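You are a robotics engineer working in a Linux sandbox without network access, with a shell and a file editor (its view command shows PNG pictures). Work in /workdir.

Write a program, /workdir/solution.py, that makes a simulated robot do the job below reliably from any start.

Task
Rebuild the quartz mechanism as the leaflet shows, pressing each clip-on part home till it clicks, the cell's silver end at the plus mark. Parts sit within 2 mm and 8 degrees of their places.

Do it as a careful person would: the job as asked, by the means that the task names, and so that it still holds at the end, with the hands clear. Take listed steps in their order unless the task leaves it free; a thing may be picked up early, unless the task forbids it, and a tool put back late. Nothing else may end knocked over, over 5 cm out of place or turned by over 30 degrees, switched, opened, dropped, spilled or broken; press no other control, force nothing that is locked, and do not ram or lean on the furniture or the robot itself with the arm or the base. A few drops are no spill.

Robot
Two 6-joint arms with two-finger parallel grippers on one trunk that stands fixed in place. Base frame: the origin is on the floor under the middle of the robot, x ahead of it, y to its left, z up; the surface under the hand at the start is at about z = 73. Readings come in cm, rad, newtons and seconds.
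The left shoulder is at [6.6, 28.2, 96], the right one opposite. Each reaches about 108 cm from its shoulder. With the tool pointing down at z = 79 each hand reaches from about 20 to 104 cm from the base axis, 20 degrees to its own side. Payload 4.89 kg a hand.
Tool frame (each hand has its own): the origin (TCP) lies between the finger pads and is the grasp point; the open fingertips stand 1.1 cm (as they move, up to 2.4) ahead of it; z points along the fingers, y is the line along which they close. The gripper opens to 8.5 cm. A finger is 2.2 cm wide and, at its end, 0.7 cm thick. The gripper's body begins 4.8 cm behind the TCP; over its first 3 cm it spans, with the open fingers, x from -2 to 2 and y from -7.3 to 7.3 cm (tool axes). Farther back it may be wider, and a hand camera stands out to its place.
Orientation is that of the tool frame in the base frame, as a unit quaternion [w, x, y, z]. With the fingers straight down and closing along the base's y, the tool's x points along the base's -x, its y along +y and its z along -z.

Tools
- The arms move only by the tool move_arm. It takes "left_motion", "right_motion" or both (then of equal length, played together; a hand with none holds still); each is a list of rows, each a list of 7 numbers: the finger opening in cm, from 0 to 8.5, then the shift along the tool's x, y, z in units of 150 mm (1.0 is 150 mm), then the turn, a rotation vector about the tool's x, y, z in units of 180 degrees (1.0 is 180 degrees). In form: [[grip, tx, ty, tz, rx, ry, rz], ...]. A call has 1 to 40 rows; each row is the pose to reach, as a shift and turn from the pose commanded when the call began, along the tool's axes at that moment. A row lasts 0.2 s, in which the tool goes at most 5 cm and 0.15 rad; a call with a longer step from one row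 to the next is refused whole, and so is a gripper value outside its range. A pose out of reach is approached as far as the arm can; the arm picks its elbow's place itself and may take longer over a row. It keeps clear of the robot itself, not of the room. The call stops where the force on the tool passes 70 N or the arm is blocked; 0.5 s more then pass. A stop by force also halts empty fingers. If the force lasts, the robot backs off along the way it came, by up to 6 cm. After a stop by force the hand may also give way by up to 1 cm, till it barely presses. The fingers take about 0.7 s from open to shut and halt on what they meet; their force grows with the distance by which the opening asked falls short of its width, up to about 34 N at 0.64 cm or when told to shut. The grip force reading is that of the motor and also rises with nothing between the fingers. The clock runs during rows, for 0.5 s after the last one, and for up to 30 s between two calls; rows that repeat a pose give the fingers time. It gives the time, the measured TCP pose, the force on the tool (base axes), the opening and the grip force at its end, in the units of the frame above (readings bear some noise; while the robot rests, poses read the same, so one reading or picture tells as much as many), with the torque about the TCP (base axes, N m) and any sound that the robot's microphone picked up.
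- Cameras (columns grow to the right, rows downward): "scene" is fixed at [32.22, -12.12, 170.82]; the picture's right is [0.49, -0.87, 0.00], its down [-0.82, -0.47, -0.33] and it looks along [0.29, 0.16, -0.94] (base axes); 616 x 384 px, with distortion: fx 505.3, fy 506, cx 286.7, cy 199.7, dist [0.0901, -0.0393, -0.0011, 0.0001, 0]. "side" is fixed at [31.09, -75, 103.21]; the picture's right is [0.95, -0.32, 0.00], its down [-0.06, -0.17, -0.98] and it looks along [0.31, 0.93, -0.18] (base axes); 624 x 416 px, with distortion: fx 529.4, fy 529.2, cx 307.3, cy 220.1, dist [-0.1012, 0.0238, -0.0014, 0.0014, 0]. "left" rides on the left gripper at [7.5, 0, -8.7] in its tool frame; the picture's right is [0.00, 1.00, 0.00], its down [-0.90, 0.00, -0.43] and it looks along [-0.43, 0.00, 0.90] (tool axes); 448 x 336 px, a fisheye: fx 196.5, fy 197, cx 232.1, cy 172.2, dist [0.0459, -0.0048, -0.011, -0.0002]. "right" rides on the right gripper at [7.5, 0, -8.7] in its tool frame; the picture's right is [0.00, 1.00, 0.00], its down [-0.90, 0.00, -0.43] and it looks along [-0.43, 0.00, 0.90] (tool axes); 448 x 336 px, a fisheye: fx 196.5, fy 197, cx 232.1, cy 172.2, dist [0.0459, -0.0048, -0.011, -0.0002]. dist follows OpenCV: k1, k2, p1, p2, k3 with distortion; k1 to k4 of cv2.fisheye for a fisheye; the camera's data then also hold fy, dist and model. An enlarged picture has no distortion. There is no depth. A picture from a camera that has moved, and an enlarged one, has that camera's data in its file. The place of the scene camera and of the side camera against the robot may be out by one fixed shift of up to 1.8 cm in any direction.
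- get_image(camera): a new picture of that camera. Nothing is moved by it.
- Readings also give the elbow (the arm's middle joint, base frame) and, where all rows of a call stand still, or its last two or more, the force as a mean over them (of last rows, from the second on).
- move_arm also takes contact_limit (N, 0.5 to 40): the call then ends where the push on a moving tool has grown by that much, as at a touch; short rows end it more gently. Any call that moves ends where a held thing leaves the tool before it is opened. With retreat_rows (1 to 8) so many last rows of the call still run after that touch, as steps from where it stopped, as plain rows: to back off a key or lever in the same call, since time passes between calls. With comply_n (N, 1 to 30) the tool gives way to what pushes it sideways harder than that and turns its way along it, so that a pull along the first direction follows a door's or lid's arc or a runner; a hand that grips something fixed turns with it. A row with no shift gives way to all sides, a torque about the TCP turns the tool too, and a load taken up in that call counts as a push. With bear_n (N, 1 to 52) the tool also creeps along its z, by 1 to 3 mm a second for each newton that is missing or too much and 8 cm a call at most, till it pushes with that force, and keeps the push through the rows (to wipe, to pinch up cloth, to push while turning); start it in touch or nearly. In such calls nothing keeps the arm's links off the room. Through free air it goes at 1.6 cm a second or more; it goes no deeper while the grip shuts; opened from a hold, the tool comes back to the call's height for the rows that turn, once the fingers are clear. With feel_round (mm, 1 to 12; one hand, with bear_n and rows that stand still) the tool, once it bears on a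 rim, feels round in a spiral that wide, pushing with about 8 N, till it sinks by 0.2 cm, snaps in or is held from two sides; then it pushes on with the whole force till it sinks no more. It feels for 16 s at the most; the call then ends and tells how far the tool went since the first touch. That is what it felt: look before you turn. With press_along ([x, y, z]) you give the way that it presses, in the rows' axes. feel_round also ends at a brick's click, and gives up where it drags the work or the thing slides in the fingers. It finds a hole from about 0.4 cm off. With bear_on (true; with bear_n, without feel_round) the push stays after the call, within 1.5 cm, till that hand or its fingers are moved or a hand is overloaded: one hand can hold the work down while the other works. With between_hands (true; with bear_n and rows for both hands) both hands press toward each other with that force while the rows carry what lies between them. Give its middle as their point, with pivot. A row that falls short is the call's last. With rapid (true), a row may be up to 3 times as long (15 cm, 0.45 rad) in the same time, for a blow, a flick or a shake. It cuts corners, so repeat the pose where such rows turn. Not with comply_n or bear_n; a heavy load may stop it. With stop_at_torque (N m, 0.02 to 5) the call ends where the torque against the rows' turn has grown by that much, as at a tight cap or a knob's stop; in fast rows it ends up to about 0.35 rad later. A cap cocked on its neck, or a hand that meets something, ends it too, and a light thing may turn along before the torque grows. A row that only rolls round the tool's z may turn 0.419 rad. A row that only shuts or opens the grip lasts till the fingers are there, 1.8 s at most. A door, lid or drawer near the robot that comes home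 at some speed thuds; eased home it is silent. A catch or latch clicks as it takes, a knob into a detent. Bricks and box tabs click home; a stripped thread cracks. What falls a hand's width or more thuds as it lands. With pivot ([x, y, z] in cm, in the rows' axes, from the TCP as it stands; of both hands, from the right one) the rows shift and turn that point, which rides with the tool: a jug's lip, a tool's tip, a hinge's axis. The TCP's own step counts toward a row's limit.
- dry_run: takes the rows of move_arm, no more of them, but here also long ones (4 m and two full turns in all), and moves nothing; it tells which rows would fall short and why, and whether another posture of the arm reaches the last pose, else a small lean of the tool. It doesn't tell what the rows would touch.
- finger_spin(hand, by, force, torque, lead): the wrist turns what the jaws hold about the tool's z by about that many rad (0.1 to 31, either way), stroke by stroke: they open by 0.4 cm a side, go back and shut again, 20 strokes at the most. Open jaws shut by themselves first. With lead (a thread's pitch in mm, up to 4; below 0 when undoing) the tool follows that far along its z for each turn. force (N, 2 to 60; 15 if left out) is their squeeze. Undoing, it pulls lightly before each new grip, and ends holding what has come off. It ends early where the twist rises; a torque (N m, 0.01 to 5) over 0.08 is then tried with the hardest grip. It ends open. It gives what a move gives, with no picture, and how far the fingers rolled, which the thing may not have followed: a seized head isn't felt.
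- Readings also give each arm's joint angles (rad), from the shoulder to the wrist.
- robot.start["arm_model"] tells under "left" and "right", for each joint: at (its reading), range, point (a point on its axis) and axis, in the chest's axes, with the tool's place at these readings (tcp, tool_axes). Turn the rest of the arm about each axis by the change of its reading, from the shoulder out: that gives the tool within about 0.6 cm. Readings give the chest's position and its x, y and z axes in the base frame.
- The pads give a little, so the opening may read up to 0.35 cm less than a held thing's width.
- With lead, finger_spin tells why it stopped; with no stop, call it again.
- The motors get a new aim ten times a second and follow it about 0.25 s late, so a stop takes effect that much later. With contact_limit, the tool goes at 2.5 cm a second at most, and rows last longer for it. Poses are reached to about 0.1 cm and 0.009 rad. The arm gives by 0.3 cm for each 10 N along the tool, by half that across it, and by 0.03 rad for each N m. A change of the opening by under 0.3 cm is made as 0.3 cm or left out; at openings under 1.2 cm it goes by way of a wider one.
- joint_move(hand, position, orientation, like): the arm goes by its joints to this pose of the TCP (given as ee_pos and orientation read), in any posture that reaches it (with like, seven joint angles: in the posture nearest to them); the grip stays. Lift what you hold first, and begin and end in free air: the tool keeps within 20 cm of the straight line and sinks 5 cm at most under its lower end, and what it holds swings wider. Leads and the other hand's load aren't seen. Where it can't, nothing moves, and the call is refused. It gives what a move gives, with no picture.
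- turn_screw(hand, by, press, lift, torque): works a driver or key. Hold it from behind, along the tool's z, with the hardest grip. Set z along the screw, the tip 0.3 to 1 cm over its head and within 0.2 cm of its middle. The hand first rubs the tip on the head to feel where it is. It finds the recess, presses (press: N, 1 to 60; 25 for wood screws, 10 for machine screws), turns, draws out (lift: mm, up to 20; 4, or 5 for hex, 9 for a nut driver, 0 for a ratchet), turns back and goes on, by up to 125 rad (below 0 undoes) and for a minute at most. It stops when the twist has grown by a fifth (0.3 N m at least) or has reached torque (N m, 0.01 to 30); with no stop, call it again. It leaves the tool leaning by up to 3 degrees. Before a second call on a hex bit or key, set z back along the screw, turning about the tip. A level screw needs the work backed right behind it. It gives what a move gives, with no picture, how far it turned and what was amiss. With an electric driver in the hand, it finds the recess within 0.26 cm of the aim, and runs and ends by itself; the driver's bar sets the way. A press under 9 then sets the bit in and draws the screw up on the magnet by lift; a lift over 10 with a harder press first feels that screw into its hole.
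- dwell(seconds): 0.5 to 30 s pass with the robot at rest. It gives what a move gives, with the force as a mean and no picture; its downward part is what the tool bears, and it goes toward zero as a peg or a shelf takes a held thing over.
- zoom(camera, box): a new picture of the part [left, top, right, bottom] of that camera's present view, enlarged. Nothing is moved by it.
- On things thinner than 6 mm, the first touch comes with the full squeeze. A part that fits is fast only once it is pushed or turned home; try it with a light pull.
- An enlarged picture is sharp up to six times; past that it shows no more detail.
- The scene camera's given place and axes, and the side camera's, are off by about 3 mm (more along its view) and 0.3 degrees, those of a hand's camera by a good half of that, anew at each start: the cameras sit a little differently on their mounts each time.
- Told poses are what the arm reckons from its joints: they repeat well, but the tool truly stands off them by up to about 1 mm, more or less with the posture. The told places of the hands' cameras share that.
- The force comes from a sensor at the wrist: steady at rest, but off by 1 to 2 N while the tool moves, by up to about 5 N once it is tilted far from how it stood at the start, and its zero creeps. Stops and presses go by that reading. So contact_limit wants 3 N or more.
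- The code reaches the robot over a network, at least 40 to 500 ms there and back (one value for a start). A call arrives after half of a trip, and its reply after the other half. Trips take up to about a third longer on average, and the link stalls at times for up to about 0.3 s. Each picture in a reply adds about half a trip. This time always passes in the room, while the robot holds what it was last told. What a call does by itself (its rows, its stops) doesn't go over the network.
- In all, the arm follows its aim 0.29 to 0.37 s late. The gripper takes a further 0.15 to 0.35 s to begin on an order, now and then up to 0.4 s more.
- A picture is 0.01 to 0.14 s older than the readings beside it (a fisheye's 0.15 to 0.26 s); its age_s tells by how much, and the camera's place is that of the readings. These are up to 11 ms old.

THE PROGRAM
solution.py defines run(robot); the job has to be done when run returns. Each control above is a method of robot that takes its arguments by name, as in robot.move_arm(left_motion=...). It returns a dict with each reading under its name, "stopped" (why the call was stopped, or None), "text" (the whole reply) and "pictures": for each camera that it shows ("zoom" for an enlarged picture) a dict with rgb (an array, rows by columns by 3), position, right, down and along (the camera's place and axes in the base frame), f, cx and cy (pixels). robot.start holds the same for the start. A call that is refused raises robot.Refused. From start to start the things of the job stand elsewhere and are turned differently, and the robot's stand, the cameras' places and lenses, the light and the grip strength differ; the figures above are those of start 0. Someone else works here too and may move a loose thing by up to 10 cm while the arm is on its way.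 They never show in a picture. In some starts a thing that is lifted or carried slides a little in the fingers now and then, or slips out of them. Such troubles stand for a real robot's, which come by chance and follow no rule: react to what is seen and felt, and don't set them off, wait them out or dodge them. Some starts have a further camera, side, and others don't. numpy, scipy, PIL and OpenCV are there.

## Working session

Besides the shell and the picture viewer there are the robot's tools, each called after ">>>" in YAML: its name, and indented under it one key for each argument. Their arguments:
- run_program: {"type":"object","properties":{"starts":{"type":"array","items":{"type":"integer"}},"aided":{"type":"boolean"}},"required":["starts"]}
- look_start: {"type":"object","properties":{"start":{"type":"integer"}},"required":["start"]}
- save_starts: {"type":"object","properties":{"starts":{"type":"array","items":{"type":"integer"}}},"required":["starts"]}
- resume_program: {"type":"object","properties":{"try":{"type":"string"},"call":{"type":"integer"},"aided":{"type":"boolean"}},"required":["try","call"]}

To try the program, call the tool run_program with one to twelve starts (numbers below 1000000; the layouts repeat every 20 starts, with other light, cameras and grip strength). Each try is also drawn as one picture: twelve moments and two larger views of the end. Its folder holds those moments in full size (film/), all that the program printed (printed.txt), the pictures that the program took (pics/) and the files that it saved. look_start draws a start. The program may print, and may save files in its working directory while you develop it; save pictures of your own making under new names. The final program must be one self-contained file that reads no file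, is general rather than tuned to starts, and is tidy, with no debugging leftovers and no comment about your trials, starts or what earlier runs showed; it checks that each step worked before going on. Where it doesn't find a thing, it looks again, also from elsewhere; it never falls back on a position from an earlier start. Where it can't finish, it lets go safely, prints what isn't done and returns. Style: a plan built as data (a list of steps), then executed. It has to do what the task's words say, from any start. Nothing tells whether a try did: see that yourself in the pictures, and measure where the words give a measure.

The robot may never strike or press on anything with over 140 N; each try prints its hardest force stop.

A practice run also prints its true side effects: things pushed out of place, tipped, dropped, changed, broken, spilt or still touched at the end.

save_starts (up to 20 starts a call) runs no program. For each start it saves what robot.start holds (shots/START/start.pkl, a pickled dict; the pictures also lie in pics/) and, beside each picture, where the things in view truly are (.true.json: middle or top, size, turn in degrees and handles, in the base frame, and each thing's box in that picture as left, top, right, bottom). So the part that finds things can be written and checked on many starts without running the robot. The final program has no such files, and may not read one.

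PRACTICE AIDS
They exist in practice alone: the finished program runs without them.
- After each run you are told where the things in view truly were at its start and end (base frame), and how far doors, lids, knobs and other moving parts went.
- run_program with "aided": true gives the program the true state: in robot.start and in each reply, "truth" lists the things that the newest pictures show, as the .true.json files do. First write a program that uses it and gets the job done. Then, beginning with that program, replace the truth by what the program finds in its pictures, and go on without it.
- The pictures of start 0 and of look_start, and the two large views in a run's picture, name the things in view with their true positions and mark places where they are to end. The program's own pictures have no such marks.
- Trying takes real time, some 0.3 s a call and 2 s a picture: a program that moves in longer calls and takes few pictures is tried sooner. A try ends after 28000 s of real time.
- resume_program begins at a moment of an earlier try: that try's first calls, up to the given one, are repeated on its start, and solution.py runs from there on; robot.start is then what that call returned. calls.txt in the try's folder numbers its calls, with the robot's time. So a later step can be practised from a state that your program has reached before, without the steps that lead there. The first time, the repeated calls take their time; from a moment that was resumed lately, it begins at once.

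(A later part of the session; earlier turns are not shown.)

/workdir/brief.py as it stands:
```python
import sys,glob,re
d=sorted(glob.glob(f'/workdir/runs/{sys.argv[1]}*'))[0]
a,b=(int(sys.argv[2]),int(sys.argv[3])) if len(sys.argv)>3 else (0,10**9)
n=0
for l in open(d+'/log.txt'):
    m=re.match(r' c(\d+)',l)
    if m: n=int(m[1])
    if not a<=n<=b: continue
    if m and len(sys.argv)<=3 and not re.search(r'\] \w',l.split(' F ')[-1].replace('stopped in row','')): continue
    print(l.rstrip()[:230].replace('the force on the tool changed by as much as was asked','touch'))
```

>>> run_program:
  starts: [20,21,22,23,25,26,27,28,29,30,33,35]

```text
start 20: the program ran to its end; ended at 799 s after 406 calls; force stops 0; side effects: none; picture: runs/031_start20/film.png
truly, at the start (base frame, cm): stator plate middle [68.3, -16.7, 75.0], turned -89.0 degrees; copper coil middle [61.8, -6.7, 75.5], turned -89.0 degrees; rotor middle [56.8, 2.9, 73.9], turned -164.0 degrees; white gear middle [57.9, -0.3, 73.8], turned 29.0 degrees; yellow gear middle [67.0, 23.9, 73.7], turned 88.0 degrees; blue gear middle [55.5, 31.6, 75.5], turned -72.0 degrees; red gear middle [58.9, 21.1, 75.4], turned -72.0 degrees; green gear middle [51.9, 24.6, 75.4], turned -72.0 degrees; circuit card middle [61.6, -11.9, 74.9], turned -89.0 degrees; bridge plate middle [67.7, -9.0, 75.0], turned -89.0 degrees; gold contact middle [61.9, -17.5, 74.9], turned -89.0 degrees; silver contact middle [62.0, -21.8, 74.9], turned -89.0 degrees; smoky cover middle [50.6, 6.2, 74.1], turned -99.0 degrees; setting wheel middle [81.7, -17.5, 73.6], turned 29.0 degrees; hanger plate middle [68.1, -21.8, 75.0], turned -89.0 degrees; red cell middle [42.0, 6.0, 73.7], turned -36.0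 degrees
truly, at the end (base frame, cm): stator plate middle [62.5, 10.9, 74.6], turned -89.0 degrees; copper coil middle [62.5, 11.6, 75.2], turned -91.0 degrees; rotor middle [61.5, 10.4, 75.4], turned -114.0 degrees; white gear middle [62.7, 9.4, 75.6], turned 21.0 degrees; yellow gear middle [61.7, 8.0, 75.7], turned 128.0 degrees; blue gear middle [62.7, 6.8, 75.8], turned -41.0 degrees; red gear middle [61.5, 5.4, 75.9], turned -33.0 degrees; green gear middle [63.7, 4.8, 75.9], turned -142.0 degrees; circuit card middle [64.5, 8.4, 75.5], turned -90.0 degrees; bridge plate middle [62.0, 7.1, 76.6], turned -90.0 degrees; gold contact middle [67.4, 5.1, 75.4], turned -90.0 degrees; silver contact middle [67.4, 10.4, 75.4], turned -90.0 degrees; smoky cover middle [62.2, 7.7, 76.0], turned -90.0 degrees; setting wheel middle [63.7, 4.8, 77.7], turned 99.0 degrees; hanger plate middle [70.4, 7.7, 74.6], turned -90.0 degrees; red cell middle [67.4, 7.7, 75.8], turned -89.0 degrees
The mechanism is rebuilt.
sim time 799.1 cpu 38

start 21: the program ran to its end; ended at 663 s after 432 calls; force stops 0; side effects: none; picture: runs/031_start21/film.png
truly, at the start (base frame, cm): stator plate middle [59.0, -20.4, 75.0], turned -83.0 degrees; copper coil middle [51.4, -11.0, 75.5], turned -83.0 degrees; rotor middle [34.6, -2.2, 73.9], turned 129.0 degrees; white gear middle [38.4, 17.0, 73.8], turned 54.0 degrees; yellow gear middle [58.3, 18.9, 73.7], turned 177.0 degrees; blue gear middle [52.4, 28.8, 75.5], turned -90.0 degrees; red gear middle [52.4, 17.8, 75.4], turned -90.0 degrees; green gear middle [46.8, 23.3, 75.4], turned -90.0 degrees; circuit card middle [51.8, -16.2, 74.9], turned -83.0 degrees; bridge plate middle [57.6, -12.7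, 75.0], turned -83.0 degrees; gold contact middle [52.7, -21.8, 74.9], turned -83.0 degrees; silver contact middle [53.2, -26.1, 74.9], turned -83.0 degrees; smoky cover middle [42.3, 37.5, 74.1], turned 173.0 degrees; setting wheel middle [36.7, -26.9, 73.6], turned -72.0 degrees; hanger plate middle [59.2, -25.4, 75.0], turned -83.0 degrees; red cell middle [35.7, -10.0, 73.7], turned -31.0 degrees
truly, at the end (base frame, cm): stator plate middle [52.5, 5.9, 74.6], turned -90.0 degrees; copper coil middle [52.5, 6.7, 75.2], turned -90.0 degrees; rotor middle [51.5, 5.4, 75.4], turned 129.0 degrees; white gear middle [52.7, 4.4, 75.6], turned 32.0 degrees; yellow gear middle [51.7, 3.0, 75.7], turned -131.0 degrees; blue gear middle [52.8, 1.8, 75.8], turned -60.0 degrees; red gear middle [51.5, 0.5, 75.9], turned -50.0 degrees; green gear middle [53.7, -0.1, 75.9], turned -150.0 degrees; circuit card middle [54.5, 3.5, 75.5], turned -90.0 degrees; bridge plate middle [52.0, 2.2, 76.6], turned -91.0 degrees; gold contact middle [57.4, 0.1, 75.4], turned -90.0 degrees; silver contact middle [57.4, 5.4, 75.4], turned -90.0 degrees; smoky cover middle [52.2, 2.8, 76.0], turned -90.0 degrees; setting wheel middle [53.7, -0.1, 77.7], turned -72.0 degrees; hanger plate middle [60.4, 2.7, 74.6], turned -90.0 degrees; red cell middle [57.4, 2.7, 75.8], turned -91.0 degrees
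The mechanism is rebuilt.
sim time 663.0 cpu 44

start 22: the program ran to its end; ended at 718 s after 398 calls; force stops 0; side effects: none; picture: runs/031_start22/film.png
truly, at the start (base frame, cm): stator plate middle [53.0, -21.4, 75.0], turned -89.0 degrees; copper coil middle [46.4, -11.4, 75.5], turned -89.0 degrees; rotor middle [44.8, -3.9, 73.9], turned -10.0 degrees; white gear middle [37.0, 10.5, 73.8], turned -54.0 degrees; yellow gear middle [60.9, 26.9, 73.7], turned -63.0 degrees; blue gear middle [46.6, 29.5, 75.5], turned -91.0 degrees; red gear middle [46.5, 18.5, 75.4], turned -91.0 degrees; green gear middle [41.0, 24.0, 75.4], turned -91.0 degrees; circuit card middle [46.2, -16.6, 74.9], turned -89.0 degrees; bridge plate middle [52.4, -13.7, 75.0], turned -89.0 degrees; gold contact middle [46.6, -22.2, 74.9], turned -89.0 degrees; silver contact middle [46.7, -26.5, 74.9], turned -89.0 degrees; smoky cover middle [34.7, -1.8, 74.1], turned -90.0 degrees; setting wheel middle [59.9, -8.2, 73.6], turned 77.0 degrees; hanger plate middle [52.8, -26.5, 75.0], turned -89.0 degrees; red cell middle [33.8, -20.8, 73.7], turned -44.0 degrees
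truly, at the end (base frame, cm): stator plate middle [52.5, 5.9, 74.6], turned -90.0 degrees; copper coil middle [52.5, 6.6, 75.2], turned -90.0 degrees; rotor middle [51.5, 5.4, 75.4], turned 3.0 degrees; white gear middle [52.7, 4.4, 75.6], turned -135.0 degrees; yellow gear middle [51.7, 3.0, 75.7], turned -20.0 degrees; blue gear middle [52.8, 1.7, 75.8], turned -60.0 degrees; red gear middle [51.5, 0.4, 75.9], turned -51.0 degrees; green gear middle [53.6, -0.2, 75.9], turned -150.0 degrees; circuit card middle [54.5, 3.4, 75.5], turned -90.0 degrees; bridge plate middle [52.0, 2.1, 76.6], turned -91.0 degrees; gold contact middle [57.4, 0.1, 75.4], turned -90.0 degrees; silver contact middle [57.4, 5.4, 75.4], turned -90.0 degrees; smoky cover middle [52.2, 2.7, 76.0], turned -90.0 degrees; setting wheel middle [53.7, -0.2, 77.7], turned 62.0 degrees; hanger plate middle [60.4, 2.7, 74.6], turned -90.0 degrees; red cell middle [57.4, 2.7, 75.8], turned -90.0 degrees
The mechanism is rebuilt.
sim time 718.2 cpu 38

start 23: the program ran to its end; ended at 926 s after 578 calls; force stops 0; side effects: none; picture: runs/031_start23/film.png
truly, at the start (base frame, cm): stator plate middle [71.8, -19.5, 75.0], turned -101.0 degrees; copper coil middle [67.4, -8.3, 75.5], turned -101.0 degrees; rotor middle [53.1, 20.8, 73.9], turned 33.0 degrees; white gear middle [74.7, 2.7, 73.8], turned -53.0 degrees; yellow gear middle [68.2, 26.7, 73.7], turned 118.0 degrees; blue gear middle [62.4, 28.8, 75.5], turned -90.0 degrees; red gear middle [62.4, 17.8, 75.4], turned -90.0 degrees; green gear middle [56.8, 23.3, 75.4], turned -90.0 degrees; circuit card middle [66.2, -13.4, 74.9], turned -101.0 degrees; bridge plate middle [72.8, -11.8, 75.0], turned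 -101.0 degrees; gold contact middle [65.4, -19.0, 74.9], turned -101.0 degrees; silver contact middle [64.6, -23.2, 74.9], turned -101.0 degrees; smoky cover middle [47.7, -10.4, 74.1], turned 177.0 degrees; setting wheel middle [44.5, 9.7, 73.6], turned -17.0 degrees; hanger plate middle [70.6, -24.4, 75.0], turned -101.0 degrees; red cell middle [61.9, -27.5, 74.3], turned 91.0 degrees
truly, at the end (base frame, cm): stator plate middle [62.6, 6.0, 74.6], turned -91.0 degrees; copper coil middle [62.6, 6.7, 75.2], turned -90.0 degrees; rotor middle [61.6, 5.5, 75.4], turned 83.0 degrees; white gear middle [62.8, 4.5, 75.6], turned -111.0 degrees; yellow gear middle [61.8, 3.1, 75.7], turned 156.0 degrees; blue gear middle [62.8, 1.9, 75.8], turned -60.0 degrees; red gear middle [61.5, 0.5, 75.9], turned 18.0 degrees; green gear middle [63.7, -0.1, 75.9], turned -149.0 degrees; circuit card middle [64.6, 3.5, 75.5], turned -90.0 degrees; bridge plate middle [62.0, 2.2, 76.6], turned -90.0 degrees; gold contact middle [65.4, -18.8, 74.9], turned -101.0 degrees; silver contact middle [67.4, 5.5, 75.4], turned -90.0 degrees; smoky cover middle [47.7, -10.4, 74.1], turned 177.0 degrees; setting wheel middle [44.5, 9.7, 73.6], turned -17.0 degrees; hanger plate middle [70.6, -24.4, 75.0], turned -101.0 degrees; red cell middle [61.7, -27.5, 74.2], turned 92.0 degrees
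line_up (red gear): stopped in row 5 (left hand): the held thing left the tool; the commanded pose is now the measured one
take (gold contact): stopped in row 3 (right hand): the held thing left the tool; the commanded pose is now the measured one
take (gold contact): not found: gold contact
take (gold contact): not found: gold contact
take (gold contact): not found: gold contact
take (gold contact): not found: gold contact
Not fitted: gold contact, smoky cover, hanger plate, setting wheel, red cell
sim time 926.1 cpu 118

start 25: the program ran to its end; ended at 129 s after 62 calls; force stops 0; side effects: none; picture: runs/031_start25/film.png
truly, at the start (base frame, cm): stator plate middle [77.6, -17.0, 75.0], turned -93.0 degrees; copper coil middle [71.7, -6.5, 75.5], turned -93.0 degrees; rotor middle [78.2, 23.6, 73.9], turned 102.0 degrees; white gear middle [67.1, -1.0, 73.8], turned -62.0 degrees; yellow gear middle [72.3, 34.1, 74.7], turned 178.0 degrees; blue gear middle [68.9, 38.7, 75.5], turned -76.0 degrees; red gear middle [71.6, 28.0, 75.4], turned -76.0 degrees; green gear middle [64.8, 32.0, 75.4], turned -76.0 degrees; circuit card middle [71.2, -11.7, 74.9], turned -93.0 degrees; bridge plate middle [77.5, -9.2, 75.0], turned -93.0 degrees; gold contact middle [71.1, -17.4, 74.9], turned -93.0 degrees; silver contact middle [70.9, -21.6, 74.9], turned -93.0 degrees; smoky cover middle [58.6, 12.7, 74.1], turned 137.0 degrees; setting wheel middle [59.0, 3.8, 73.6], turned 108.0 degrees; hanger plate middle [77.0, -22.0, 75.0], turned -93.0 degrees; red cell middle [64.0, -14.7, 74.7], turned 11.0 degrees
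truly, at the end (base frame, cm): stator plate middle [77.7, -16.9, 75.0], turned -93.0 degrees; copper coil middle [71.7, -6.5, 75.5], turned -93.0 degrees; rotor middle [78.2, 23.6, 73.9], turned 102.0 degrees; white gear middle [67.1, -1.0, 73.8], turned -62.0 degrees; yellow gear middle [72.3, 34.1, 74.7], turned 178.0 degrees; blue gear middle [68.9, 38.7, 75.5], turned -76.0 degrees; red gear middle [71.6, 28.0, 75.4], turned -76.0 degrees; green gear middle [64.8, 32.0, 75.4], turned -76.0 degrees; circuit card middle [71.2, -11.7, 74.9], turned -93.0 degrees; bridge plate middle [77.5, -9.2, 75.0], turned -93.0 degrees; gold contact middle [71.1, -17.4, 74.9], turned -93.0 degrees; silver contact middle [70.9, -21.6, 74.9], turned -93.0 degrees; smoky cover middle [58.6, 12.7, 74.1], turned 137.0 degrees; setting wheel middle [59.0, 3.8, 73.6], turned 108.0 degrees; hanger plate middle [77.0, -22.0, 75.0], turned -93.0 degrees; red cell middle [64.1, -14.9, 74.7], turned 11.0 degrees
line_up (stator plate): the right arm fell short
line_up (stator plate): the right arm fell short
line_up (stator plate): the right arm fell short
line_up (stator plate): the right arm fell short
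line_up (stator plate): the right arm fell short
Not fitted: stator plate, rotor, copper coil, circuit card, white gear, yellow gear, blue gear, green gear, red gear, bridge plate, silver contact, gold contact, smoky cover, hanger plate, setting wheel, red cell
sim time 129.2 cpu 20

start 26: the program ran to its end; ended at 687 s after 364 calls; force stops 0; side effects: none; picture: runs/031_start26/film.png
truly, at the start (base frame, cm): stator plate middle [65.2, -17.7, 75.0], turned -87.0 degrees; copper coil middle [58.2, -8.0, 75.5], turned -87.0 degrees; rotor middle [73.6, 0.9, 73.9], turned 68.0 degrees; white gear middle [59.3, 40.5, 73.8], turned 121.0 degrees; yellow gear middle [70.5, 18.5, 73.7], turned -74.0 degrees; blue gear middle [71.2, 38.0, 75.5], turned -91.0 degrees; red gear middle [71.1, 27.0, 75.4], turned -91.0 degrees; green gear middle [65.6, 32.6, 75.4], turned -91.0 degrees; circuit card middle [58.3, -13.2, 74.9], turned -87.0 degrees; bridge plate middle [64.3, -10.0, 75.0], turned -87.0 degrees; gold contact middle [58.8, -18.8, 74.9], turned -87.0 degrees; silver contact middle [59.1, -23.0, 74.9], turned -87.0 degrees; smoky cover middle [52.0, 20.7, 74.1], turned 157.0 degrees; setting wheel middle [75.0, -17.0, 73.6], turned -88.0 degrees; hanger plate middle [65.2, -22.8, 75.0], turned -87.0 degrees; red cell middle [46.6, -5.8, 73.7], turned 124.0 degrees
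truly, at the end (base frame, cm): stator plate middle [62.7, 11.0, 74.6], turned -90.0 degrees; copper coil middle [62.7, 11.7, 75.2], turned -90.0 degrees; rotor middle [61.6, 10.5, 75.4], turned 87.0 degrees; white gear middle [62.7, 9.5, 75.6], turned 71.0 degrees; yellow gear middle [61.8, 8.1, 75.7], turned -27.0 degrees; blue gear middle [62.8, 6.8, 75.8], turned -72.0 degrees; red gear middle [61.5, 5.5, 75.9], turned -60.0 degrees; green gear middle [63.7, 4.9, 75.9], turned -160.0 degrees; circuit card middle [64.6, 8.5, 75.5], turned -90.0 degrees; bridge plate middle [64.2, -10.1, 75.0], turned -92.0 degrees; gold contact middle [58.8, -18.8, 74.9], turned -87.0 degrees; silver contact middle [59.1, -23.0, 74.9], turned -87.0 degrees; smoky cover middle [52.0, 20.7, 74.1], turned 157.0 degrees; setting wheel middle [75.0, -17.0, 73.6], turned -88.0 degrees; hanger plate middle [65.2, -22.8, 75.0], turned -87.0 degrees; red cell middle [46.6, -5.8, 73.7], turned 124.0 degrees
insert (bridge plate): the bridge plate does not go in
insert (bridge plate): the bridge plate does not go in
insert (bridge plate): the bridge plate does not go in
insert (bridge plate): the bridge plate does not go in
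insert (bridge plate): the bridge plate does not go in
Not fitted: bridge plate, silver contact, gold contact, smoky cover, hanger plate, setting wheel, red cell
sim time 687.2 cpu 36

start 27: the program ran to its end; ended at 623 s after 403 calls; force stops 0; side effects: none; picture: runs/031_start27/film.png
truly, at the start (base frame, cm): stator plate middle [73.3, -19.3, 75.0], turned -102.0 degrees; copper coil middle [69.2, -8.1, 75.5], turned -102.0 degrees; rotor middle [65.9, 0.1, 73.9], turned -76.0 degrees; white gear middle [72.7, 34.1, 73.8], turned 29.0 degrees; yellow gear middle [83.3, 13.5, 73.7], turned 100.0 degrees; blue gear middle [72.4, 28.8, 75.5], turned -90.0 degrees; red gear middle [72.4, 17.8, 75.4], turned -90.0 degrees; green gear middle [66.8, 23.3, 75.4], turned -90.0 degrees; circuit card middle [67.8, -13.1, 74.9], turned -102.0 degrees; bridge plate middle [74.5, -11.7, 75.0], turned -102.0 degrees; gold contact middle [66.9, -18.6, 74.9], turned -102.0 degrees; silver contact middle [65.9, -22.8, 74.9], turned -102.0 degrees; smoky cover middle [60.4, 7.1, 74.1], turned 17.0 degrees; setting wheel middle [55.0, -27.7, 73.6], turned -27.0 degrees; hanger plate middle [71.9, -24.2, 75.0], turned -102.0 degrees; red cell middle [70.2, -30.4, 73.7], turned -46.0 degrees
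truly, at the end (base frame, cm): stator plate middle [72.5, 5.9, 74.6], turned -90.0 degrees; copper coil middle [72.5, 6.6, 75.2], turned -89.0 degrees; rotor middle [71.5, 5.5, 75.4], turned -57.0 degrees; white gear middle [72.7, 4.5, 75.6], turned -12.0 degrees; yellow gear middle [71.7, 3.0, 75.7], turned 140.0 degrees; blue gear middle [72.8, 1.8, 75.8], turned -61.0 degrees; red gear middle [71.4, 0.5, 75.9], turned -50.0 degrees; green gear middle [73.7, -0.2, 75.9], turned -160.0 degrees; circuit card middle [74.5, 3.5, 75.5], turned -90.0 degrees; bridge plate middle [72.0, 2.2, 76.6], turned -90.0 degrees; gold contact middle [77.4, 0.1, 75.4], turned -90.0 degrees; silver contact middle [77.4, 5.4, 75.4], turned -90.0 degrees; smoky cover middle [72.2, 2.8, 76.0], turned -90.0 degrees; setting wheel middle [73.7, -0.1, 77.7], turned -27.0 degrees; hanger plate middle [80.4, 2.8, 74.6], turned -90.0 degrees; red cell middle [77.4, 2.8, 75.8], turned -90.0 degrees
The mechanism is rebuilt.
sim time 623.0 cpu 38

start 28: the program ran to its end; ended at 177 s after 105 calls; force stops 0; side effects: none; picture: runs/031_start28/film.png
truly, at the start (base frame, cm): stator plate middle [67.3, -17.0, 75.0], turned -85.0 degrees; copper coil middle [59.9, -7.5, 75.5], turned -85.0 degrees; rotor middle [54.4, 1.4, 73.9], turned 51.0 degrees; white gear middle [50.9, 33.9, 73.8], turned 176.0 degrees; yellow gear middle [43.5, 4.3, 73.7], turned -105.0 degrees; blue gear middle [68.3, 30.9, 75.5], turned -102.0 degrees; red gear middle [66.0, 20.1, 75.4], turned -102.0 degrees; green gear middle [61.7, 26.7, 75.4], turned -102.0 degrees; circuit card middle [60.2, -12.7, 74.9], turned -85.0 degrees; bridge plate middle [66.1, -9.4, 75.0], turned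 -85.0 degrees; gold contact middle [61.0, -18.3, 74.9], turned -85.0 degrees; silver contact middle [61.4, -22.6, 74.9], turned -85.0 degrees; smoky cover middle [45.3, -21.5, 74.1], turned 66.0 degrees; setting wheel middle [74.7, -3.9, 73.6], turned 23.0 degrees; hanger plate middle [67.4, -22.1, 75.0], turned -85.0 degrees; red cell middle [55.0, -16.9, 74.7], turned 76.0 degrees
truly, at the end (base frame, cm): stator plate middle [67.2, -17.0, 75.0], turned -84.0 degrees; copper coil middle [59.9, -7.5, 75.5], turned -85.0 degrees; rotor middle [54.4, 1.4, 73.9], turned 51.0 degrees; white gear middle [50.9, 33.9, 73.8], turned 176.0 degrees; yellow gear middle [43.5, 4.3, 73.7], turned -105.0 degrees; blue gear middle [68.3, 30.9, 75.5], turned -102.0 degrees; red gear middle [66.0, 20.1, 75.4], turned -102.0 degrees; green gear middle [61.7, 26.7, 75.4], turned -102.0 degrees; circuit card middle [60.2, -12.7, 74.9], turned -85.0 degrees; bridge plate middle [66.1, -9.4, 75.0], turned -85.0 degrees; gold contact middle [61.0, -18.3, 74.9], turned -85.0 degrees; silver contact middle [61.4, -22.6, 74.9], turned -85.0 degrees; smoky cover middle [45.3, -21.5, 74.1], turned 66.0 degrees; setting wheel middle [74.7, -3.9, 73.6], turned 23.0 degrees; hanger plate middle [67.4, -22.1, 75.0], turned -85.0 degrees; red cell middle [54.8, -16.8, 74.7], turned 76.0 degrees
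insert (stator plate): the stator plate does not go in
line_up (stator plate): the way down is blocked for the stator plate
line_up (stator plate): the way down is blocked for the stator plate
line_up (stator plate): the housing is not to be seen
line_up (stator plate): the way down is blocked for the stator plate
Not fitted: stator plate, rotor, copper coil, circuit card, white gear, yellow gear, blue gear, green gear, red gear, bridge plate, silver contact, gold contact, smoky cover, hanger plate, setting wheel, red cell
sim time 176.7 cpu 23

start 29: the program ran to its end; ended at 646 s after 428 calls; force stops 0; side effects: none; picture: runs/031_start29/film.png
truly, at the start (base frame, cm): stator plate middle [56.8, -10.9, 75.0], turned -88.0 degrees; copper coil middle [50.0, -1.0, 75.5], turned -88.0 degrees; rotor middle [63.7, 17.3, 73.9], turned -75.0 degrees; white gear middle [39.3, 4.4, 73.8], turned 105.0 degrees; yellow gear middle [65.7, 23.5, 73.7], turned -74.0 degrees; blue gear middle [64.4, 37.3, 75.5], turned -103.0 degrees; red gear middle [61.8, 26.6, 75.4], turned -103.0 degrees; green gear middle [57.6, 33.2, 75.4], turned -103.0 degrees; circuit card middle [50.0, -6.2, 74.9], turned -88.0 degrees; bridge plate middle [56.0, -3.2, 75.0], turned -88.0 degrees; gold contact middle [50.4, -11.8, 74.9], turned -88.0 degrees; silver contact middle [50.5, -16.1, 74.9], turned -88.0 degrees; smoky cover middle [39.6, 18.6, 74.1], turned 20.0 degrees; setting wheel middle [42.9, -1.6, 74.6], turned -52.0 degrees; hanger plate middle [56.6, -15.9, 75.0], turned -88.0 degrees; red cell middle [43.8, 9.0, 73.7], turned -173.0 degrees
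truly, at the end (base frame, cm): stator plate middle [52.6, 15.9, 74.6], turned -90.0 degrees; copper coil middle [52.6, 16.6, 75.2], turned -90.0 degrees; rotor middle [51.6, 15.4, 75.4], turned -26.0 degrees; white gear middle [52.8, 14.4, 75.6], turned 94.0 degrees; yellow gear middle [51.8, 13.0, 75.7], turned -23.0 degrees; blue gear middle [52.8, 11.7, 75.8], turned -82.0 degrees; red gear middle [51.5, 10.4, 75.9], turned -75.0 degrees; green gear middle [53.7, 9.8, 75.9], turned 177.0 degrees; circuit card middle [54.5, 13.4, 75.5], turned -90.0 degrees; bridge plate middle [52.0, 12.1, 76.6], turned -90.0 degrees; gold contact middle [57.4, 10.1, 75.4], turned -90.0 degrees; silver contact middle [57.4, 15.4, 75.4], turned -90.0 degrees; smoky cover middle [52.2, 12.7, 76.0], turned -90.0 degrees; setting wheel middle [53.7, 9.8, 77.7], turned -13.0 degrees; hanger plate middle [60.4, 12.7, 74.6], turned -90.0 degrees; red cell middle [57.4, 12.7, 75.8], turned -90.0 degrees
The mechanism is rebuilt.
sim time 645.5 cpu 42

start 30: the program ran to its end; ended at 902 s after 564 calls; force stops 0; side effects: none; picture: runs/031_start30/film.png
truly, at the start (base frame, cm): stator plate middle [76.6, -26.4, 75.0], turned -87.0 degrees; copper coil middle [69.7, -16.6, 75.5], turned -87.0 degrees; rotor middle [78.7, -9.0, 73.9], turned -161.0 degrees; white gear middle [68.9, -10.9, 73.8], turned -148.0 degrees; yellow gear middle [77.2, 13.7, 73.7], turned -130.0 degrees; blue gear middle [58.3, 25.1, 75.5], turned -61.0 degrees; red gear middle [63.6, 15.4, 75.4], turned -61.0 degrees; green gear middle [56.1, 17.5, 75.4], turned -61.0 degrees; circuit card middle [69.7, -21.8, 74.9], turned -87.0 degrees; bridge plate middle [75.7,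 -18.7, 75.0], turned -87.0 degrees; gold contact middle [70.2, -27.5, 74.9], turned -87.0 degrees; silver contact middle [70.4, -31.7, 74.9], turned -87.0 degrees; smoky cover middle [51.9, -19.0, 74.1], turned -84.0 degrees; setting wheel middle [59.9, -10.5, 73.6], turned -144.0 degrees; hanger plate middle [76.5, -31.5, 75.0], turned -87.0 degrees; red cell middle [55.2, -30.6, 73.7], turned 131.0 degrees
truly, at the end (base frame, cm): stator plate middle [67.5, 0.9, 74.6], turned -90.0 degrees; copper coil middle [67.5, 1.7, 75.2], turned -90.0 degrees; rotor middle [66.5, 0.5, 75.4], turned -130.0 degrees; white gear middle [67.7, -0.5, 75.6], turned 163.0 degrees; yellow gear middle [66.7, -2.0, 75.7], turned -77.0 degrees; blue gear middle [67.7, -3.2, 75.8], turned -23.0 degrees; red gear middle [66.4, -4.5, 75.9], turned -21.0 degrees; green gear middle [68.6, -5.1, 75.9], turned -126.0 degrees; circuit card middle [69.5, -1.5, 75.5], turned -90.0 degrees; bridge plate middle [67.0, -2.8, 76.6], turned -90.0 degrees; gold contact middle [72.4, -4.9, 75.4], turned -90.0 degrees; silver contact middle [72.4, 0.4, 75.4], turned -89.0 degrees; smoky cover middle [67.2, -2.2, 76.0], turned -90.0 degrees; setting wheel middle [68.7, -5.1, 77.7], turned -163.0 degrees; hanger plate middle [75.4, -2.2, 74.6], turned -90.0 degrees; red cell middle [72.4, -2.2, 75.8], turned -90.0 degrees
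take (yellow gear): the yellow gear is not to be found
line_up (yellow gear): the housing is not to be seen
insert (green gear): the green gear does not go in
The mechanism is rebuilt.
sim time 902.4 cpu 77

start 33: the program ran to its end; ended at 703 s after 402 calls; force stops 0; side effects: none; picture: runs/031_start33/film.png
truly, at the start (base frame, cm): stator plate middle [73.4, -17.2, 75.0], turned -97.0 degrees; copper coil middle [68.2, -6.4, 75.5], turned -97.0 degrees; rotor middle [64.7, 17.7, 73.9], turned -140.0 degrees; white gear middle [57.4, 40.2, 73.8], turned 138.0 degrees; yellow gear middle [51.8, 16.9, 73.7], turned -142.0 degrees; blue gear middle [74.6, 35.7, 75.5], turned -105.0 degrees; red gear middle [71.7, 25.1, 75.4], turned -105.0 degrees; green gear middle [67.7, 31.9, 75.4], turned -105.0 degrees; circuit card middle [67.4, -11.5, 74.9], turned -97.0 degrees; bridge plate middle [73.8, -9.5, 75.0], turned -97.0 degrees; gold contact middle [66.9, -17.1, 74.9], turned -97.0 degrees; silver contact middle [66.4, -21.4, 74.9], turned -97.0 degrees; smoky cover middle [49.9, -18.8, 74.1], turned -62.0 degrees; setting wheel middle [56.8, 12.6, 73.6], turned 17.0 degrees; hanger plate middle [72.4, -22.2, 75.0], turned -97.0 degrees; red cell middle [67.1, -0.7, 73.7], turned -177.0 degrees
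truly, at the end (base frame, cm): stator plate middle [67.5, 10.9, 74.6], turned -90.0 degrees; copper coil middle [67.5, 11.6, 75.2], turned -90.0 degrees; rotor middle [66.5, 10.4, 75.4], turned -88.0 degrees; white gear middle [67.7, 9.4, 75.6], turned 90.0 degrees; yellow gear middle [66.7, 8.0, 75.7], turned -92.0 degrees; blue gear middle [67.7, 6.8, 75.8], turned -78.0 degrees; red gear middle [66.4, 5.4, 75.9], turned -76.0 degrees; green gear middle [68.7, 4.8, 75.9], turned -177.0 degrees; circuit card middle [69.5, 8.4, 75.5], turned -90.0 degrees; bridge plate middle [67.0, 7.1, 76.6], turned -90.0 degrees; gold contact middle [72.4, 5.1, 75.4], turned -90.0 degrees; silver contact middle [72.4, 10.4, 75.4], turned -90.0 degrees; smoky cover middle [67.2, 7.7, 76.0], turned -90.0 degrees; setting wheel middle [68.7, 4.8, 77.7], turned 37.0 degrees; hanger plate middle [75.4, 7.7, 74.6], turned -90.0 degrees; red cell middle [72.4, 7.7, 75.8], turned -90.0 degrees
The mechanism is rebuilt.
sim time 703.2 cpu 38

start 35: the program ran to its end; ended at 545 s after 365 calls; force stops 0; side effects: none; picture: runs/031_start35/film.png
truly, at the start (base frame, cm): stator plate middle [60.1, -20.8, 75.0], turned -88.0 degrees; copper coil middle [53.3, -10.9, 75.5], turned -88.0 degrees; rotor middle [41.8, -1.7, 73.9], turned 161.0 degrees; white gear middle [36.3, 4.7, 75.7], turned -86.0 degrees; yellow gear middle [37.2, 28.8, 73.7], turned 81.0 degrees; blue gear middle [58.5, 28.0, 75.5], turned -116.0 degrees; red gear middle [53.7, 18.1, 75.4], turned -116.0 degrees; green gear middle [51.1, 25.5, 75.4], turned -116.0 degrees; circuit card middle [53.3, -16.1, 74.9], turned -88.0 degrees; bridge plate middle [59.4, -13.1, 75.0],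 turned -88.0 degrees; gold contact middle [53.7, -21.7, 74.9], turned -88.0 degrees; silver contact middle [53.8, -26.0, 74.9], turned -88.0 degrees; smoky cover middle [39.6, 9.1, 74.1], turned 97.0 degrees; setting wheel middle [51.3, -31.9, 73.6], turned 78.0 degrees; hanger plate middle [59.9, -25.9, 75.0], turned -88.0 degrees; red cell middle [49.0, -23.8, 74.7], turned 59.0 degrees
truly, at the end (base frame, cm): stator plate middle [52.6, 5.9, 74.6], turned -91.0 degrees; copper coil middle [52.5, 6.6, 75.2], turned -90.0 degrees; rotor middle [51.5, 5.4, 75.4], turned 170.0 degrees; white gear middle [36.3, 4.7, 75.7], turned -86.0 degrees; yellow gear middle [37.2, 28.8, 73.7], turned 81.0 degrees; blue gear middle [58.5, 28.0, 75.5], turned -116.0 degrees; red gear middle [53.7, 18.1, 75.4], turned -116.0 degrees; green gear middle [51.1, 25.5, 75.4], turned -116.0 degrees; circuit card middle [53.5, -16.2, 75.0], turned -88.0 degrees; bridge plate middle [59.4, -13.1, 75.0], turned -88.0 degrees; gold contact middle [53.7, -21.7, 74.9], turned -88.0 degrees; silver contact middle [53.8, -26.0, 74.9], turned -88.0 degrees; smoky cover middle [39.6, 9.1, 74.1], turned 97.0 degrees; setting wheel middle [51.3, -31.9, 73.6], turned 78.0 degrees; hanger plate middle [59.9, -25.9, 75.0], turned -88.0 degrees; red cell middle [48.9, -23.7, 74.7], turned 59.0 degrees
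take (circuit card): stopped in row 3 (right hand): the held thing left the tool; the commanded pose is now the measured one
take (circuit card): not found: circuit card
take (circuit card): not found: circuit card
take (circuit card): not found: circuit card
take (circuit card): not found: circuit card
Not fitted: circuit card, white gear, yellow gear, blue gear, green gear, red gear, bridge plate, silver contact, gold contact, smoky cover, hanger plate, setting wheel, red cell
sim time 545.1 cpu 118
```

```bash
cd /workdir && python3 sm.py 031 | cut -c1-260
```

```text
031_start20 probes 1111111111111111
  c237 silver c r see0.69 held[e250:0.70~0.01 l252:0.59~0.17 l254:0.71~0.00 l256:0.58~0.01] H[0.81] pr1 held16 seat0.81 
  c268 gold con r see0.57 held[e277:0.69~0.02 l279:0.71~0.18 l281:0.66~0.02 l283:0.75~0.18] H[0.79] pr1 held16 seat0.86 
  c380 red cell l see0.81 held[e391:0.72~0.02 l393:0.89~0.00] H[0.57] pr1 held4 seat0.75 The mechanism is rebuilt.
031_start21 probes 1111111111111113
  c404 red cell r see0.94 held[e414:0.70~0.01 l416:0.86~0.01] H[0.61] pr3 held11 seat0.91 The mechanism is rebuilt.
031_start22 probes 1111111111111111
  c238 silver c r see0.78 held[e250:0.59~0.01 l252:0.48~0.10 l254:0.61~0.03 l256:0.55~0.03] H[0.81] pr1 held12 seat0.74 
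  c373 red cell r see0.79 held[e384:0.76~0.01 l386:0.86~0.00] H[0.63] pr1 held4 seat0.9 The mechanism is rebuilt.
031_start23 probes 11111111011100000
  c194 red gear ? see0.90 held[e203:0.55~0.02] H[] pr0  seatNone c204 in row 5 (left hand): the held thing left the tool | the held thing left the tool; the commanded pose is now the 
  c301 gold con ? see0.64 held[] H[] pr0  seatNone c311 in row 3 (right hand): the held thing left the tool | the held thing left the tool; the commanded pose is now the 
  c313 gold con ? see0.00 held[] H[] pr0  seatNone not found: gold contact
  c380 gold con ? see0.00 held[] H[] pr0  seatNone not found: gold contact
  c446 gold con ? see0.00 held[] H[] pr0  seatNone not found: gold contact
  c512 gold con ? see0.00 held[] H[] pr0  seatNone not found: gold contact | Not fitted: gold contact, smoky cover, hanger plate, setting
031_start25 probes 00000
  c28 stator p ? see0.85 held[e39:0.79~0.03] H[] pr0  seatNone the right arm fell short
  c41 stator p ? see0.00 held[e43:0.78~0.01] H[] pr0  seatNone the right arm fell short
  c45 stator p ? see0.00 held[e47:0.80~0.01] H[] pr0  seatNone the right arm fell short
  c49 stator p ? see0.00 held[e51:0.84~0.00] H[] pr0  seatNone the right arm fell short
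  c53 stator p ? see0.00 held[e55:0.86~0.00] H[] pr0  seatNone the right arm fell short | Not fitted: stator plate, rotor, copper coil, circuit card, 
031_start26 probes 11111111199999
  c215 bridge p l see0.97 held[e225:0.39~0.05 l227:0.49~0.02] H[0.81] pr10  seatNone the bridge plate does not go in
  c251 bridge p l see0.00 held[e253:0.44~0.02 l255:0.49~0.02] H[0.82] pr10  seatNone the bridge plate does not go in
  c278 bridge p l see0.00 held[e280:0.40~0.02 l282:0.50~0.02] H[0.83] pr10  seatNone the bridge plate does not go in
  c305 bridge p l see0.00 held[e307:0.39~0.02 l309:0.48~0.00] H[0.81] pr10  seatNone the bridge plate does not go in
  c332 bridge p l see0.00 held[e334:0.34~0.05 l336:0.46~0.01] H[0.81] pr10  seatNone the bridge plate does not go in | Not fitted: bridge plate, silver contact, gold contact, smok
031_start27 probes 1111111111111111
  c376 red cell r see0.83 held[e386:0.67~0.01 l388:0.87~0.01] H[0.58] pr1 held16 seat0.9 The mechanism is rebuilt.
031_start28 probes 90000
  c28 stator p r see0.57 held[e41:0.83~0.50 l43:0.83~0.01] H[0.5] pr10  seatNone the stator plate does not go in
  c70 stator p ? see0.00 held[e72:0.90~0.02 l74:0.87~0.01] H[0.32, 0.41] pr0  seatNone the way down is blocked for the stator plate
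  c78 stator p ? see0.00 held[e80:0.78~0.02 l82:0.75~0.01] H[0.42] pr0  seatNone the way down is blocked for the stator plate
  c86 stator p ? see0.00 held[e88:0.82~0.01 l90:0.69~0.01] H[0.37, 0.37] pr0  seatNone the housing is not to be seen
  c92 stator p ? see0.00 held[e94:0.83~0.01 l96:0.73~0.01] H[0.44] pr0  seatNone the way down is blocked for the stator plate | Not fitted: stator plate, rotor, copper coil, circuit card, 
031_start29 probes 1111111111111111
  c366 red cell l see0.87 held[e404:0.70~0.01 l406:0.88~0.01] H[0.56] pr1 home17 seat0.87 c416 heard: pop | The mechanism is rebuilt.
031_start30 probes 1111100119711111111
  c131 yellow g ? see0.53 held[] H[] pr0  seatNone the yellow gear is not to be found
  c213 yellow g ? see0.57 held[e252:0.43~0.09 l254:0.78~0.41 l256:0.45~0.00 l258:0.81~0.45] H[0.37, 0.37] pr0  seatNone the housing is not to be seen
  c260 yellow g l see0.00 held[e262:0.44~0.01 l264:0.74~0.41 l266:0.46~0.01 l268:0.79~0.43] H[0.42] pr1  seat0.51 
  c276 blue gea l see0.59 held[e285:0.44~0.12 l287:0.50~0.00] H[0.45] pr1  seat0.49 
  c295 green ge l see0.59 held[e304:0.55~0.09 l306:0.59~0.03] H[0.47] pr10  seatNone the green gear does not go in
  c329 green ge l see0.00 held[e331:0.57~0.00 l333:0.56~0.01] H[0.48] pr7  seat0.5 
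  c354 red gear l see0.57 held[e366:0.41~0.14 l368:0.44~0.01] H[0.43] pr1  seat0.56 
  c539 red cell r see0.77 held[e549:0.68~0.03 l551:0.82~0.00] H[0.58] pr1 held13 seat0.81 The mechanism is rebuilt.
031_start33 probes 1111111111111111
  c155 blue gea l see0.89 held[e164:0.49~0.16 l166:0.69~0.05] H[0.8] pr1  seat0.95 
  c378 red cell l see0.77 held[e388:0.77~0.03 l390:0.81~0.01] H[0.61] pr1 held5 seat0.84 The mechanism is rebuilt.
031_start35 probes 11100000
  c91 circuit  ? see0.61 held[] H[] pr0  seatNone c98 in row 3 (right hand): the held thing left the tool | the held thing left the tool; the commanded pose is now the 
  c100 circuit  ? see0.00 held[] H[] pr0  seatNone not found: circuit card
  c167 circuit  ? see0.00 held[] H[] pr0  seatNone not found: circuit card
  c233 circuit  ? see0.00 held[] H[] pr0  seatNone not found: circuit card
  c299 circuit  ? see0.00 held[] H[] pr0  seatNone not found: circuit card | Not fitted: circuit card, white gear, yellow gear, blue gear
```

```bash
cd /workdir && grep -B12 -A3 "left the tool" runs/031_start23/log.txt runs/031_start35/log.txt -h | cut -c1-200 | grep -v "^!!!!" | head -90; python3 brief.py 031_start25 26 44
```

```text
 c199 t369 l n3 g1.56 con4.0 -> [62.42, 17.8, 77.76] gap 1.51 F [-0.1, -1.4, 1.0] 
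 c200 t370 l n2 g0.00  -> [62.42, 17.81, 77.76] gap 0.56 F [-0.09, -1.37, 0.87] 
 c201 t372 l n3 g0.00  -> [62.38, 17.8, 80.27] gap 0.56 F [0.0, -1.1, -0.3] 
== examine red gear c201 t372
   HOME [61.524  0.578 78.307]
 c202 t376 l n14 g0.00  -> [48.56, 6.64, 83.43] gap 0.56 F [-0.17, -1.33, 0.2] 
   fit136 red gear measure_held pic[203] sup 0.55 at [48.494  6.597 80.546] yaw -46.0 d [ 0.02  0.   -0.  ] r [ 0.   0.  -0.2]
   fit137 red gear measure_held pic[203] sup 0.58 at [48.532  6.631 80.514] yaw -45.6 d [-0.02 -0.01 -0.03] r [-0.   2.2  0.4]
   fit138 red gear measure_held pic[203] sup 0.53 at [48.529  6.627 80.589] yaw -45.7 d [ 0.05 -0.01  0.05] r [ 0.  -1.4  0.3]
   HELD red gear [ 0.072  0.    -2.884] change [ 0.024  0.    -0.004] tilt [ 0. -0.] sup 0.55 pic 203
== line_up red gear c203 t376
   HOME [61.545  0.591 78.31 ]
 c204 t378 l n13 g0.00  -> [55.09, 3.57, 83.39] gap 0.0 F [-0.5, -0.9, 0.3] stopped in row 5 (left hand): the held thing left the tool
== recover red gear c204 t378
 c205 t380 l n2 g0.65  -> [55.09, 3.56, 83.4] gap 0.59 F [-0.47, -0.91, 0.21] 
 c206 t382 l n4 g0.65  -> [55.05, 3.58, 84.4] gap 0.59 F [-0.2, -1.3, 0.2] 
--
   fit204 other measure_in_slot pic[303] sup 0.43 at [ 65.46  -18.898  73.997] yaw -100.7 d [ 0.   -0.01 -0.  ] r [-0.   0.   0.1]
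   fit205 other measure_in_slot pic[303] sup 0.49 at [ 65.46  -18.897  74.   ] yaw -100.6 d [-0.   -0.01  0.  ] r [-0.   0.   0.1]
   fit206 other measure_in_slot pic[303] sup 0.49 at [ 65.453 -18.917  74.002] yaw -100.6 d [ 0.01 -0.01  0.  ] r [-0.   0.   0.1]
 c304 t550 r n6 g3.00  -> [65.77, -18.97, 82.11] gap 2.99 F [-0.17, -0.04, -0.02] 
   fit207 other measure_in_slot pic[305] sup 0.42 at [ 65.44  -18.906  74.001] yaw -100.7 d [0.01 0.01 0.  ] r [0.  0.  0.1]
   fit208 other measure_in_slot pic[305] sup 0.48 at [ 65.439 -18.911  74.   ] yaw -101.1 d [0.01 0.01 0.  ] r [ 0.   0.  -0.4]
   fit209 other measure_in_slot pic[305] sup 0.64 at [ 65.435 -18.918  74.001] yaw -100.6 d [0.02 0.01 0.  ] r [0.  0.  0.1]
 c306 t552 r n1 g1.13  -> [65.77, -18.96, 82.12] gap 1.12 F [0.2, -0.1, 1.0] 
 c307 t555 r n7 g1.13 con4.0 -> [65.75, -18.97, 79.12] gap 1.12 F [0.3, -0.3, 0.4] 
 c308 t556 r n3 g1.13  -> [65.74, -18.97, 79.13] gap 1.12 F [0.18, -0.39, 0.3] 
 c309 t558 r n3 g1.13 con4.0 -> [65.79, -18.95, 77.82] gap 1.12 F [0.4, 0.1, 0.7] 
 c310 t560 r n2 g0.00  -> [65.8, -18.93, 77.81] gap 0.15 F [0.35, 0.39, 0.59] 
 c311 t561 r n3 g0.00  -> [65.7, -18.97, 80.31] gap 0.0 F [0.1, -0.6, 0.0] stopped in row 3 (right hand): the held thing left the tool
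== recover gold contact c311 t561
 c312 t563 r n2 g0.65  -> [65.71, -18.98, 80.32] gap 0.59 F [0.12, -0.34, -0.03] 
 c313 t565 r n5 g0.65  -> [65.72, -18.98, 83.41] gap 0.59 F [0.1, -0.3, -0.2] 
--
== inspect copper coil c89 t156
 c90 t159 r n5 g8.50  -> [53.07, 6.58, 80.91] gap 8.53 F [-0.39, 0.37, -0.48] 
   fit72 copper coil is_seated pic[91] sup 0.69 at [52.469  6.588 74.61 ] yaw -89.9 d [ 0.   -0.02 -0.  ] r [-0.  -0.1  0.1]
== take circuit card c91 t159
 c92 t163 r n16 g3.00  -> [53.52, -17.99, 80.65] gap 2.96 F [-0.12, 0.37, -0.05] 
   fit73 other measure_in_slot pic[93] sup 0.55 at [ 53.502 -16.086  73.987] yaw -88.2 d [-0.   -0.01 -0.01] r [-0.   0.   0.2]
   fit74 other measure_in_slot pic[93] sup 0.61 at [ 53.502 -16.086  73.987] yaw -88.1 d [-0.   -0.01 -0.01] r [-0.   0.   0.2]
   fit75 other measure_in_slot pic[93] sup 0.58 at [ 53.501 -16.086  73.988] yaw -88.2 d [-0.    0.01 -0.01] r [0.  0.  0.2]
 c94 t166 r n1 g1.17  -> [53.62, -18.0, 80.64] gap 1.16 F [-0.2, 0.5, 0.0] 
 c95 t167 r n3 g1.17  -> [53.6, -18.01, 79.19] gap 1.16 F [-0.24, 0.27, -0.12] 
 c96 t168 r n3 g1.17 con4.0 -> [53.61, -17.99, 77.84] gap 1.16 F [-0.6, 0.8, 0.2] 
 c97 t170 r n2 g0.00  -> [53.61, -17.99, 77.84] gap 0.17 F [-0.56, 0.32, 0.28] 
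 c98 t172 r n3 g0.00  -> [53.59, -18.02, 80.33] gap 0.0 F [-0.6, 0.1, -0.8] stopped in row 3 (right hand): the held thing left the tool
== recover circuit card c98 t172
 c99 t173 r n2 g0.65  -> [53.59, -18.02, 80.33] gap 0.61 F [-0.59, 0.17, -0.83] 
 c100 t175 r n5 g0.65  -> [53.58, -18.04, 83.41] gap 0.61 F [0.0, 0.2, -0.9] 
 c26 t30 l n9 g8.50  -> [41.96, 41.94, 108.97] gap 8.48 F [1.0, -0.1, -0.8]
   find housing 0.64 [74.3  7.7 73. ] -90
   find leaflet 0.9 [85.5  6.3 75. ] -92
   find board 0.78 [ 72.2 -14.5  73. ] -92
   find board 0.87 [67.3 32.7 73. ] -76
   find red cell 0.7 [ 63.8 -14.7  74. ] 10
   LIKELIEST red cell 0.52 [ 63.8 -14.7  74. ]
   find yellow gear 0.44 [72.3 34.3 73. ] 0
   LIKELIEST yellow gear 0.18 [72.3 34.3 73. ]
   find white gear 0.96 [67. -1. 73.] 0
   LIKELIEST white gear 0.52 [67. -1. 73.]
   find setting wheel 0.68 [58.7  3.8 73. ] 0
   LIKELIEST setting wheel 0.55 [58.7  3.8 73. ]
   find rotor 0.83 [78.  23.7 73. ] 0
   LIKELIEST rotor 0.68 [78.  23.7 73. ]
   find smoky cover 0.66 [58.5 12.8 73. ] 138
   LIKELIEST smoky cover 0.61 [58.5 12.8 73. ]
== locate_housing bench c26 t30
 c27 t52 l n16 g8.50  -> [74.33, 7.72, 83.11] gap 8.48 F [0.19, 0.3, 0.15]
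   fit59 housing measure_housing pic[28] sup 0.75 at [74.026  7.738 74.439] yaw -90.0 d [ 0.    0.06 -0.03] r [-0.  0.  0.]
== take stator plate c28 t52
 c29 t56 l n13 g8.50  -> [41.93, 41.97, 103.03] gap 8.48 F [-0.1, -0.9, -0.7]
 c30 t60 r n16 g3.00  -> [78.98, -16.18, 80.62] gap 3.0 F [0.69, 0.83, 0.23]
   fit60 stator plate measure pic[31] sup 0.85 at [ 77.548 -16.245  74.862] yaw -93.0 d [-0.    0.01  0.  ] r [ 0.  0. -1.]
   fit61 stator plate measure pic[31] sup 0.85 at [ 77.548 -16.245  74.862] yaw -93.1 d [-0.02 -0.03  0.  ] r [0.  0.  2.9]
   fit62 stator plate measure pic[31] sup 0.85 at [ 77.548 -16.244  74.861] yaw -93.0 d [0.1  0.08 0.  ] r [ 0.  0. -5.]
 c32 t62 r n1 g1.96  -> [78.99, -16.33, 80.62] gap 2.0 F [0.2, 0.7, 0.6]
 c33 t64 r n5 g1.96 con4.0 -> [78.98, -16.31, 78.61] gap 2.0 F [0.1, 0.7, 0.4]
 c34 t66 r n3 g1.96  -> [78.98, -16.31, 78.62] gap 2.0 F [0.34, 0.92, 0.55]
 c35 t67 r n3 g1.96 con4.0 -> [78.97, -16.34, 77.23] gap 2.0 F [0.1, 0.8, 0.6]
 c36 t69 r n2 g0.00  -> [78.98, -16.34, 77.25] gap 1.0 F [0.09, 0.8, 0.6]
 c37 t71 r n3 g0.00  -> [78.93, -16.34, 79.74] gap 1.0 F [0.0, 0.8, 0.4]
== examine stator plate c37 t71
   HOME [73.986 11.638 76.858]
 c38 t77 r n25 g0.00  -> [63.94, 18.66, 83.43] gap 1.0 F [0.11, 0.67, 0.55]
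   fit63 stator plate measure_held pic[39] sup 0.79 at [62.525 18.646 81.028] yaw -89.9 d [-0.03  0.01 -0.01] r [0.  0.3 0.1]
   fit64 stator plate measure_held pic[39] sup 0.80 at [62.524 18.645 80.959] yaw -89.8 d [-0.04  0.   -0.06] r [ 0.  -1.3  0. ]
   fit65 stator plate measure_held pic[39] sup 0.80 at [62.524 18.645 80.959] yaw -89.8 d [-0.08  0.   -0.12] r [0.  4.7 0. ]
   HELD stator plate [ 0.6    0.014 -2.723] change [-0.027  0.014 -0.008] tilt [18.3  0. ] sup 0.79 pic 39
== line_up stator plate c39 t77
   HOME [73.974 11.65  76.867]
 c40 t80 r n12 g0.00  -> [71.02, 13.52, 83.41] gap 1.0 F [0.2, 1.1, 0.5]
!!!! line_up (stator plate): the right arm fell short
== recover stator plate c40 t80
 c41 t82 r n4 g0.00  -> [70.93, 13.49, 84.36] gap 1.0 F [0.1, 0.4, 0.1]
== take stator plate c41 t82
== examine stator plate c41 t82
   HOME [73.974 11.65  76.867]
 c42 t86 r n8 g0.00  -> [64.02, 18.73, 83.46] gap 1.0 F [0.31, 0.65, 0.24]
   fit66 stator plate measure_held pic[43] sup 0.78 at [62.598 18.738 81.055] yaw -89.7 d [-0.   -0.01 -0.01] r [0.  0.2 0.3]
   fit67 stator plate measure_held pic[43] sup 0.87 at [62.595 18.742 81.004] yaw -89.5 d [-0.01 -0.   -0.05] r [ 0.  -1.3  0.2]
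   fit68 stator plate measure_held pic[43] sup 0.88 at [62.595 18.742 81.004] yaw -89.5 d [-0.08  0.02 -0.11] r [-0.   4.7  0.2]
   HELD stator plate [ 0.6   -0.001 -2.729] change [-0.    -0.015 -0.006] tilt [18.4  0.1] sup 0.78 pic 43
== line_up stator plate c43 t86
   HOME [73.983 11.631 76.869]
 c44 t88 r n12 g0.00  -> [70.46, 13.96, 83.33] gap 1.0 F [0.4, 1.1, 0.2]
!!!! line_up (stator plate): the right arm fell short
== recover stator plate c44 t88
```

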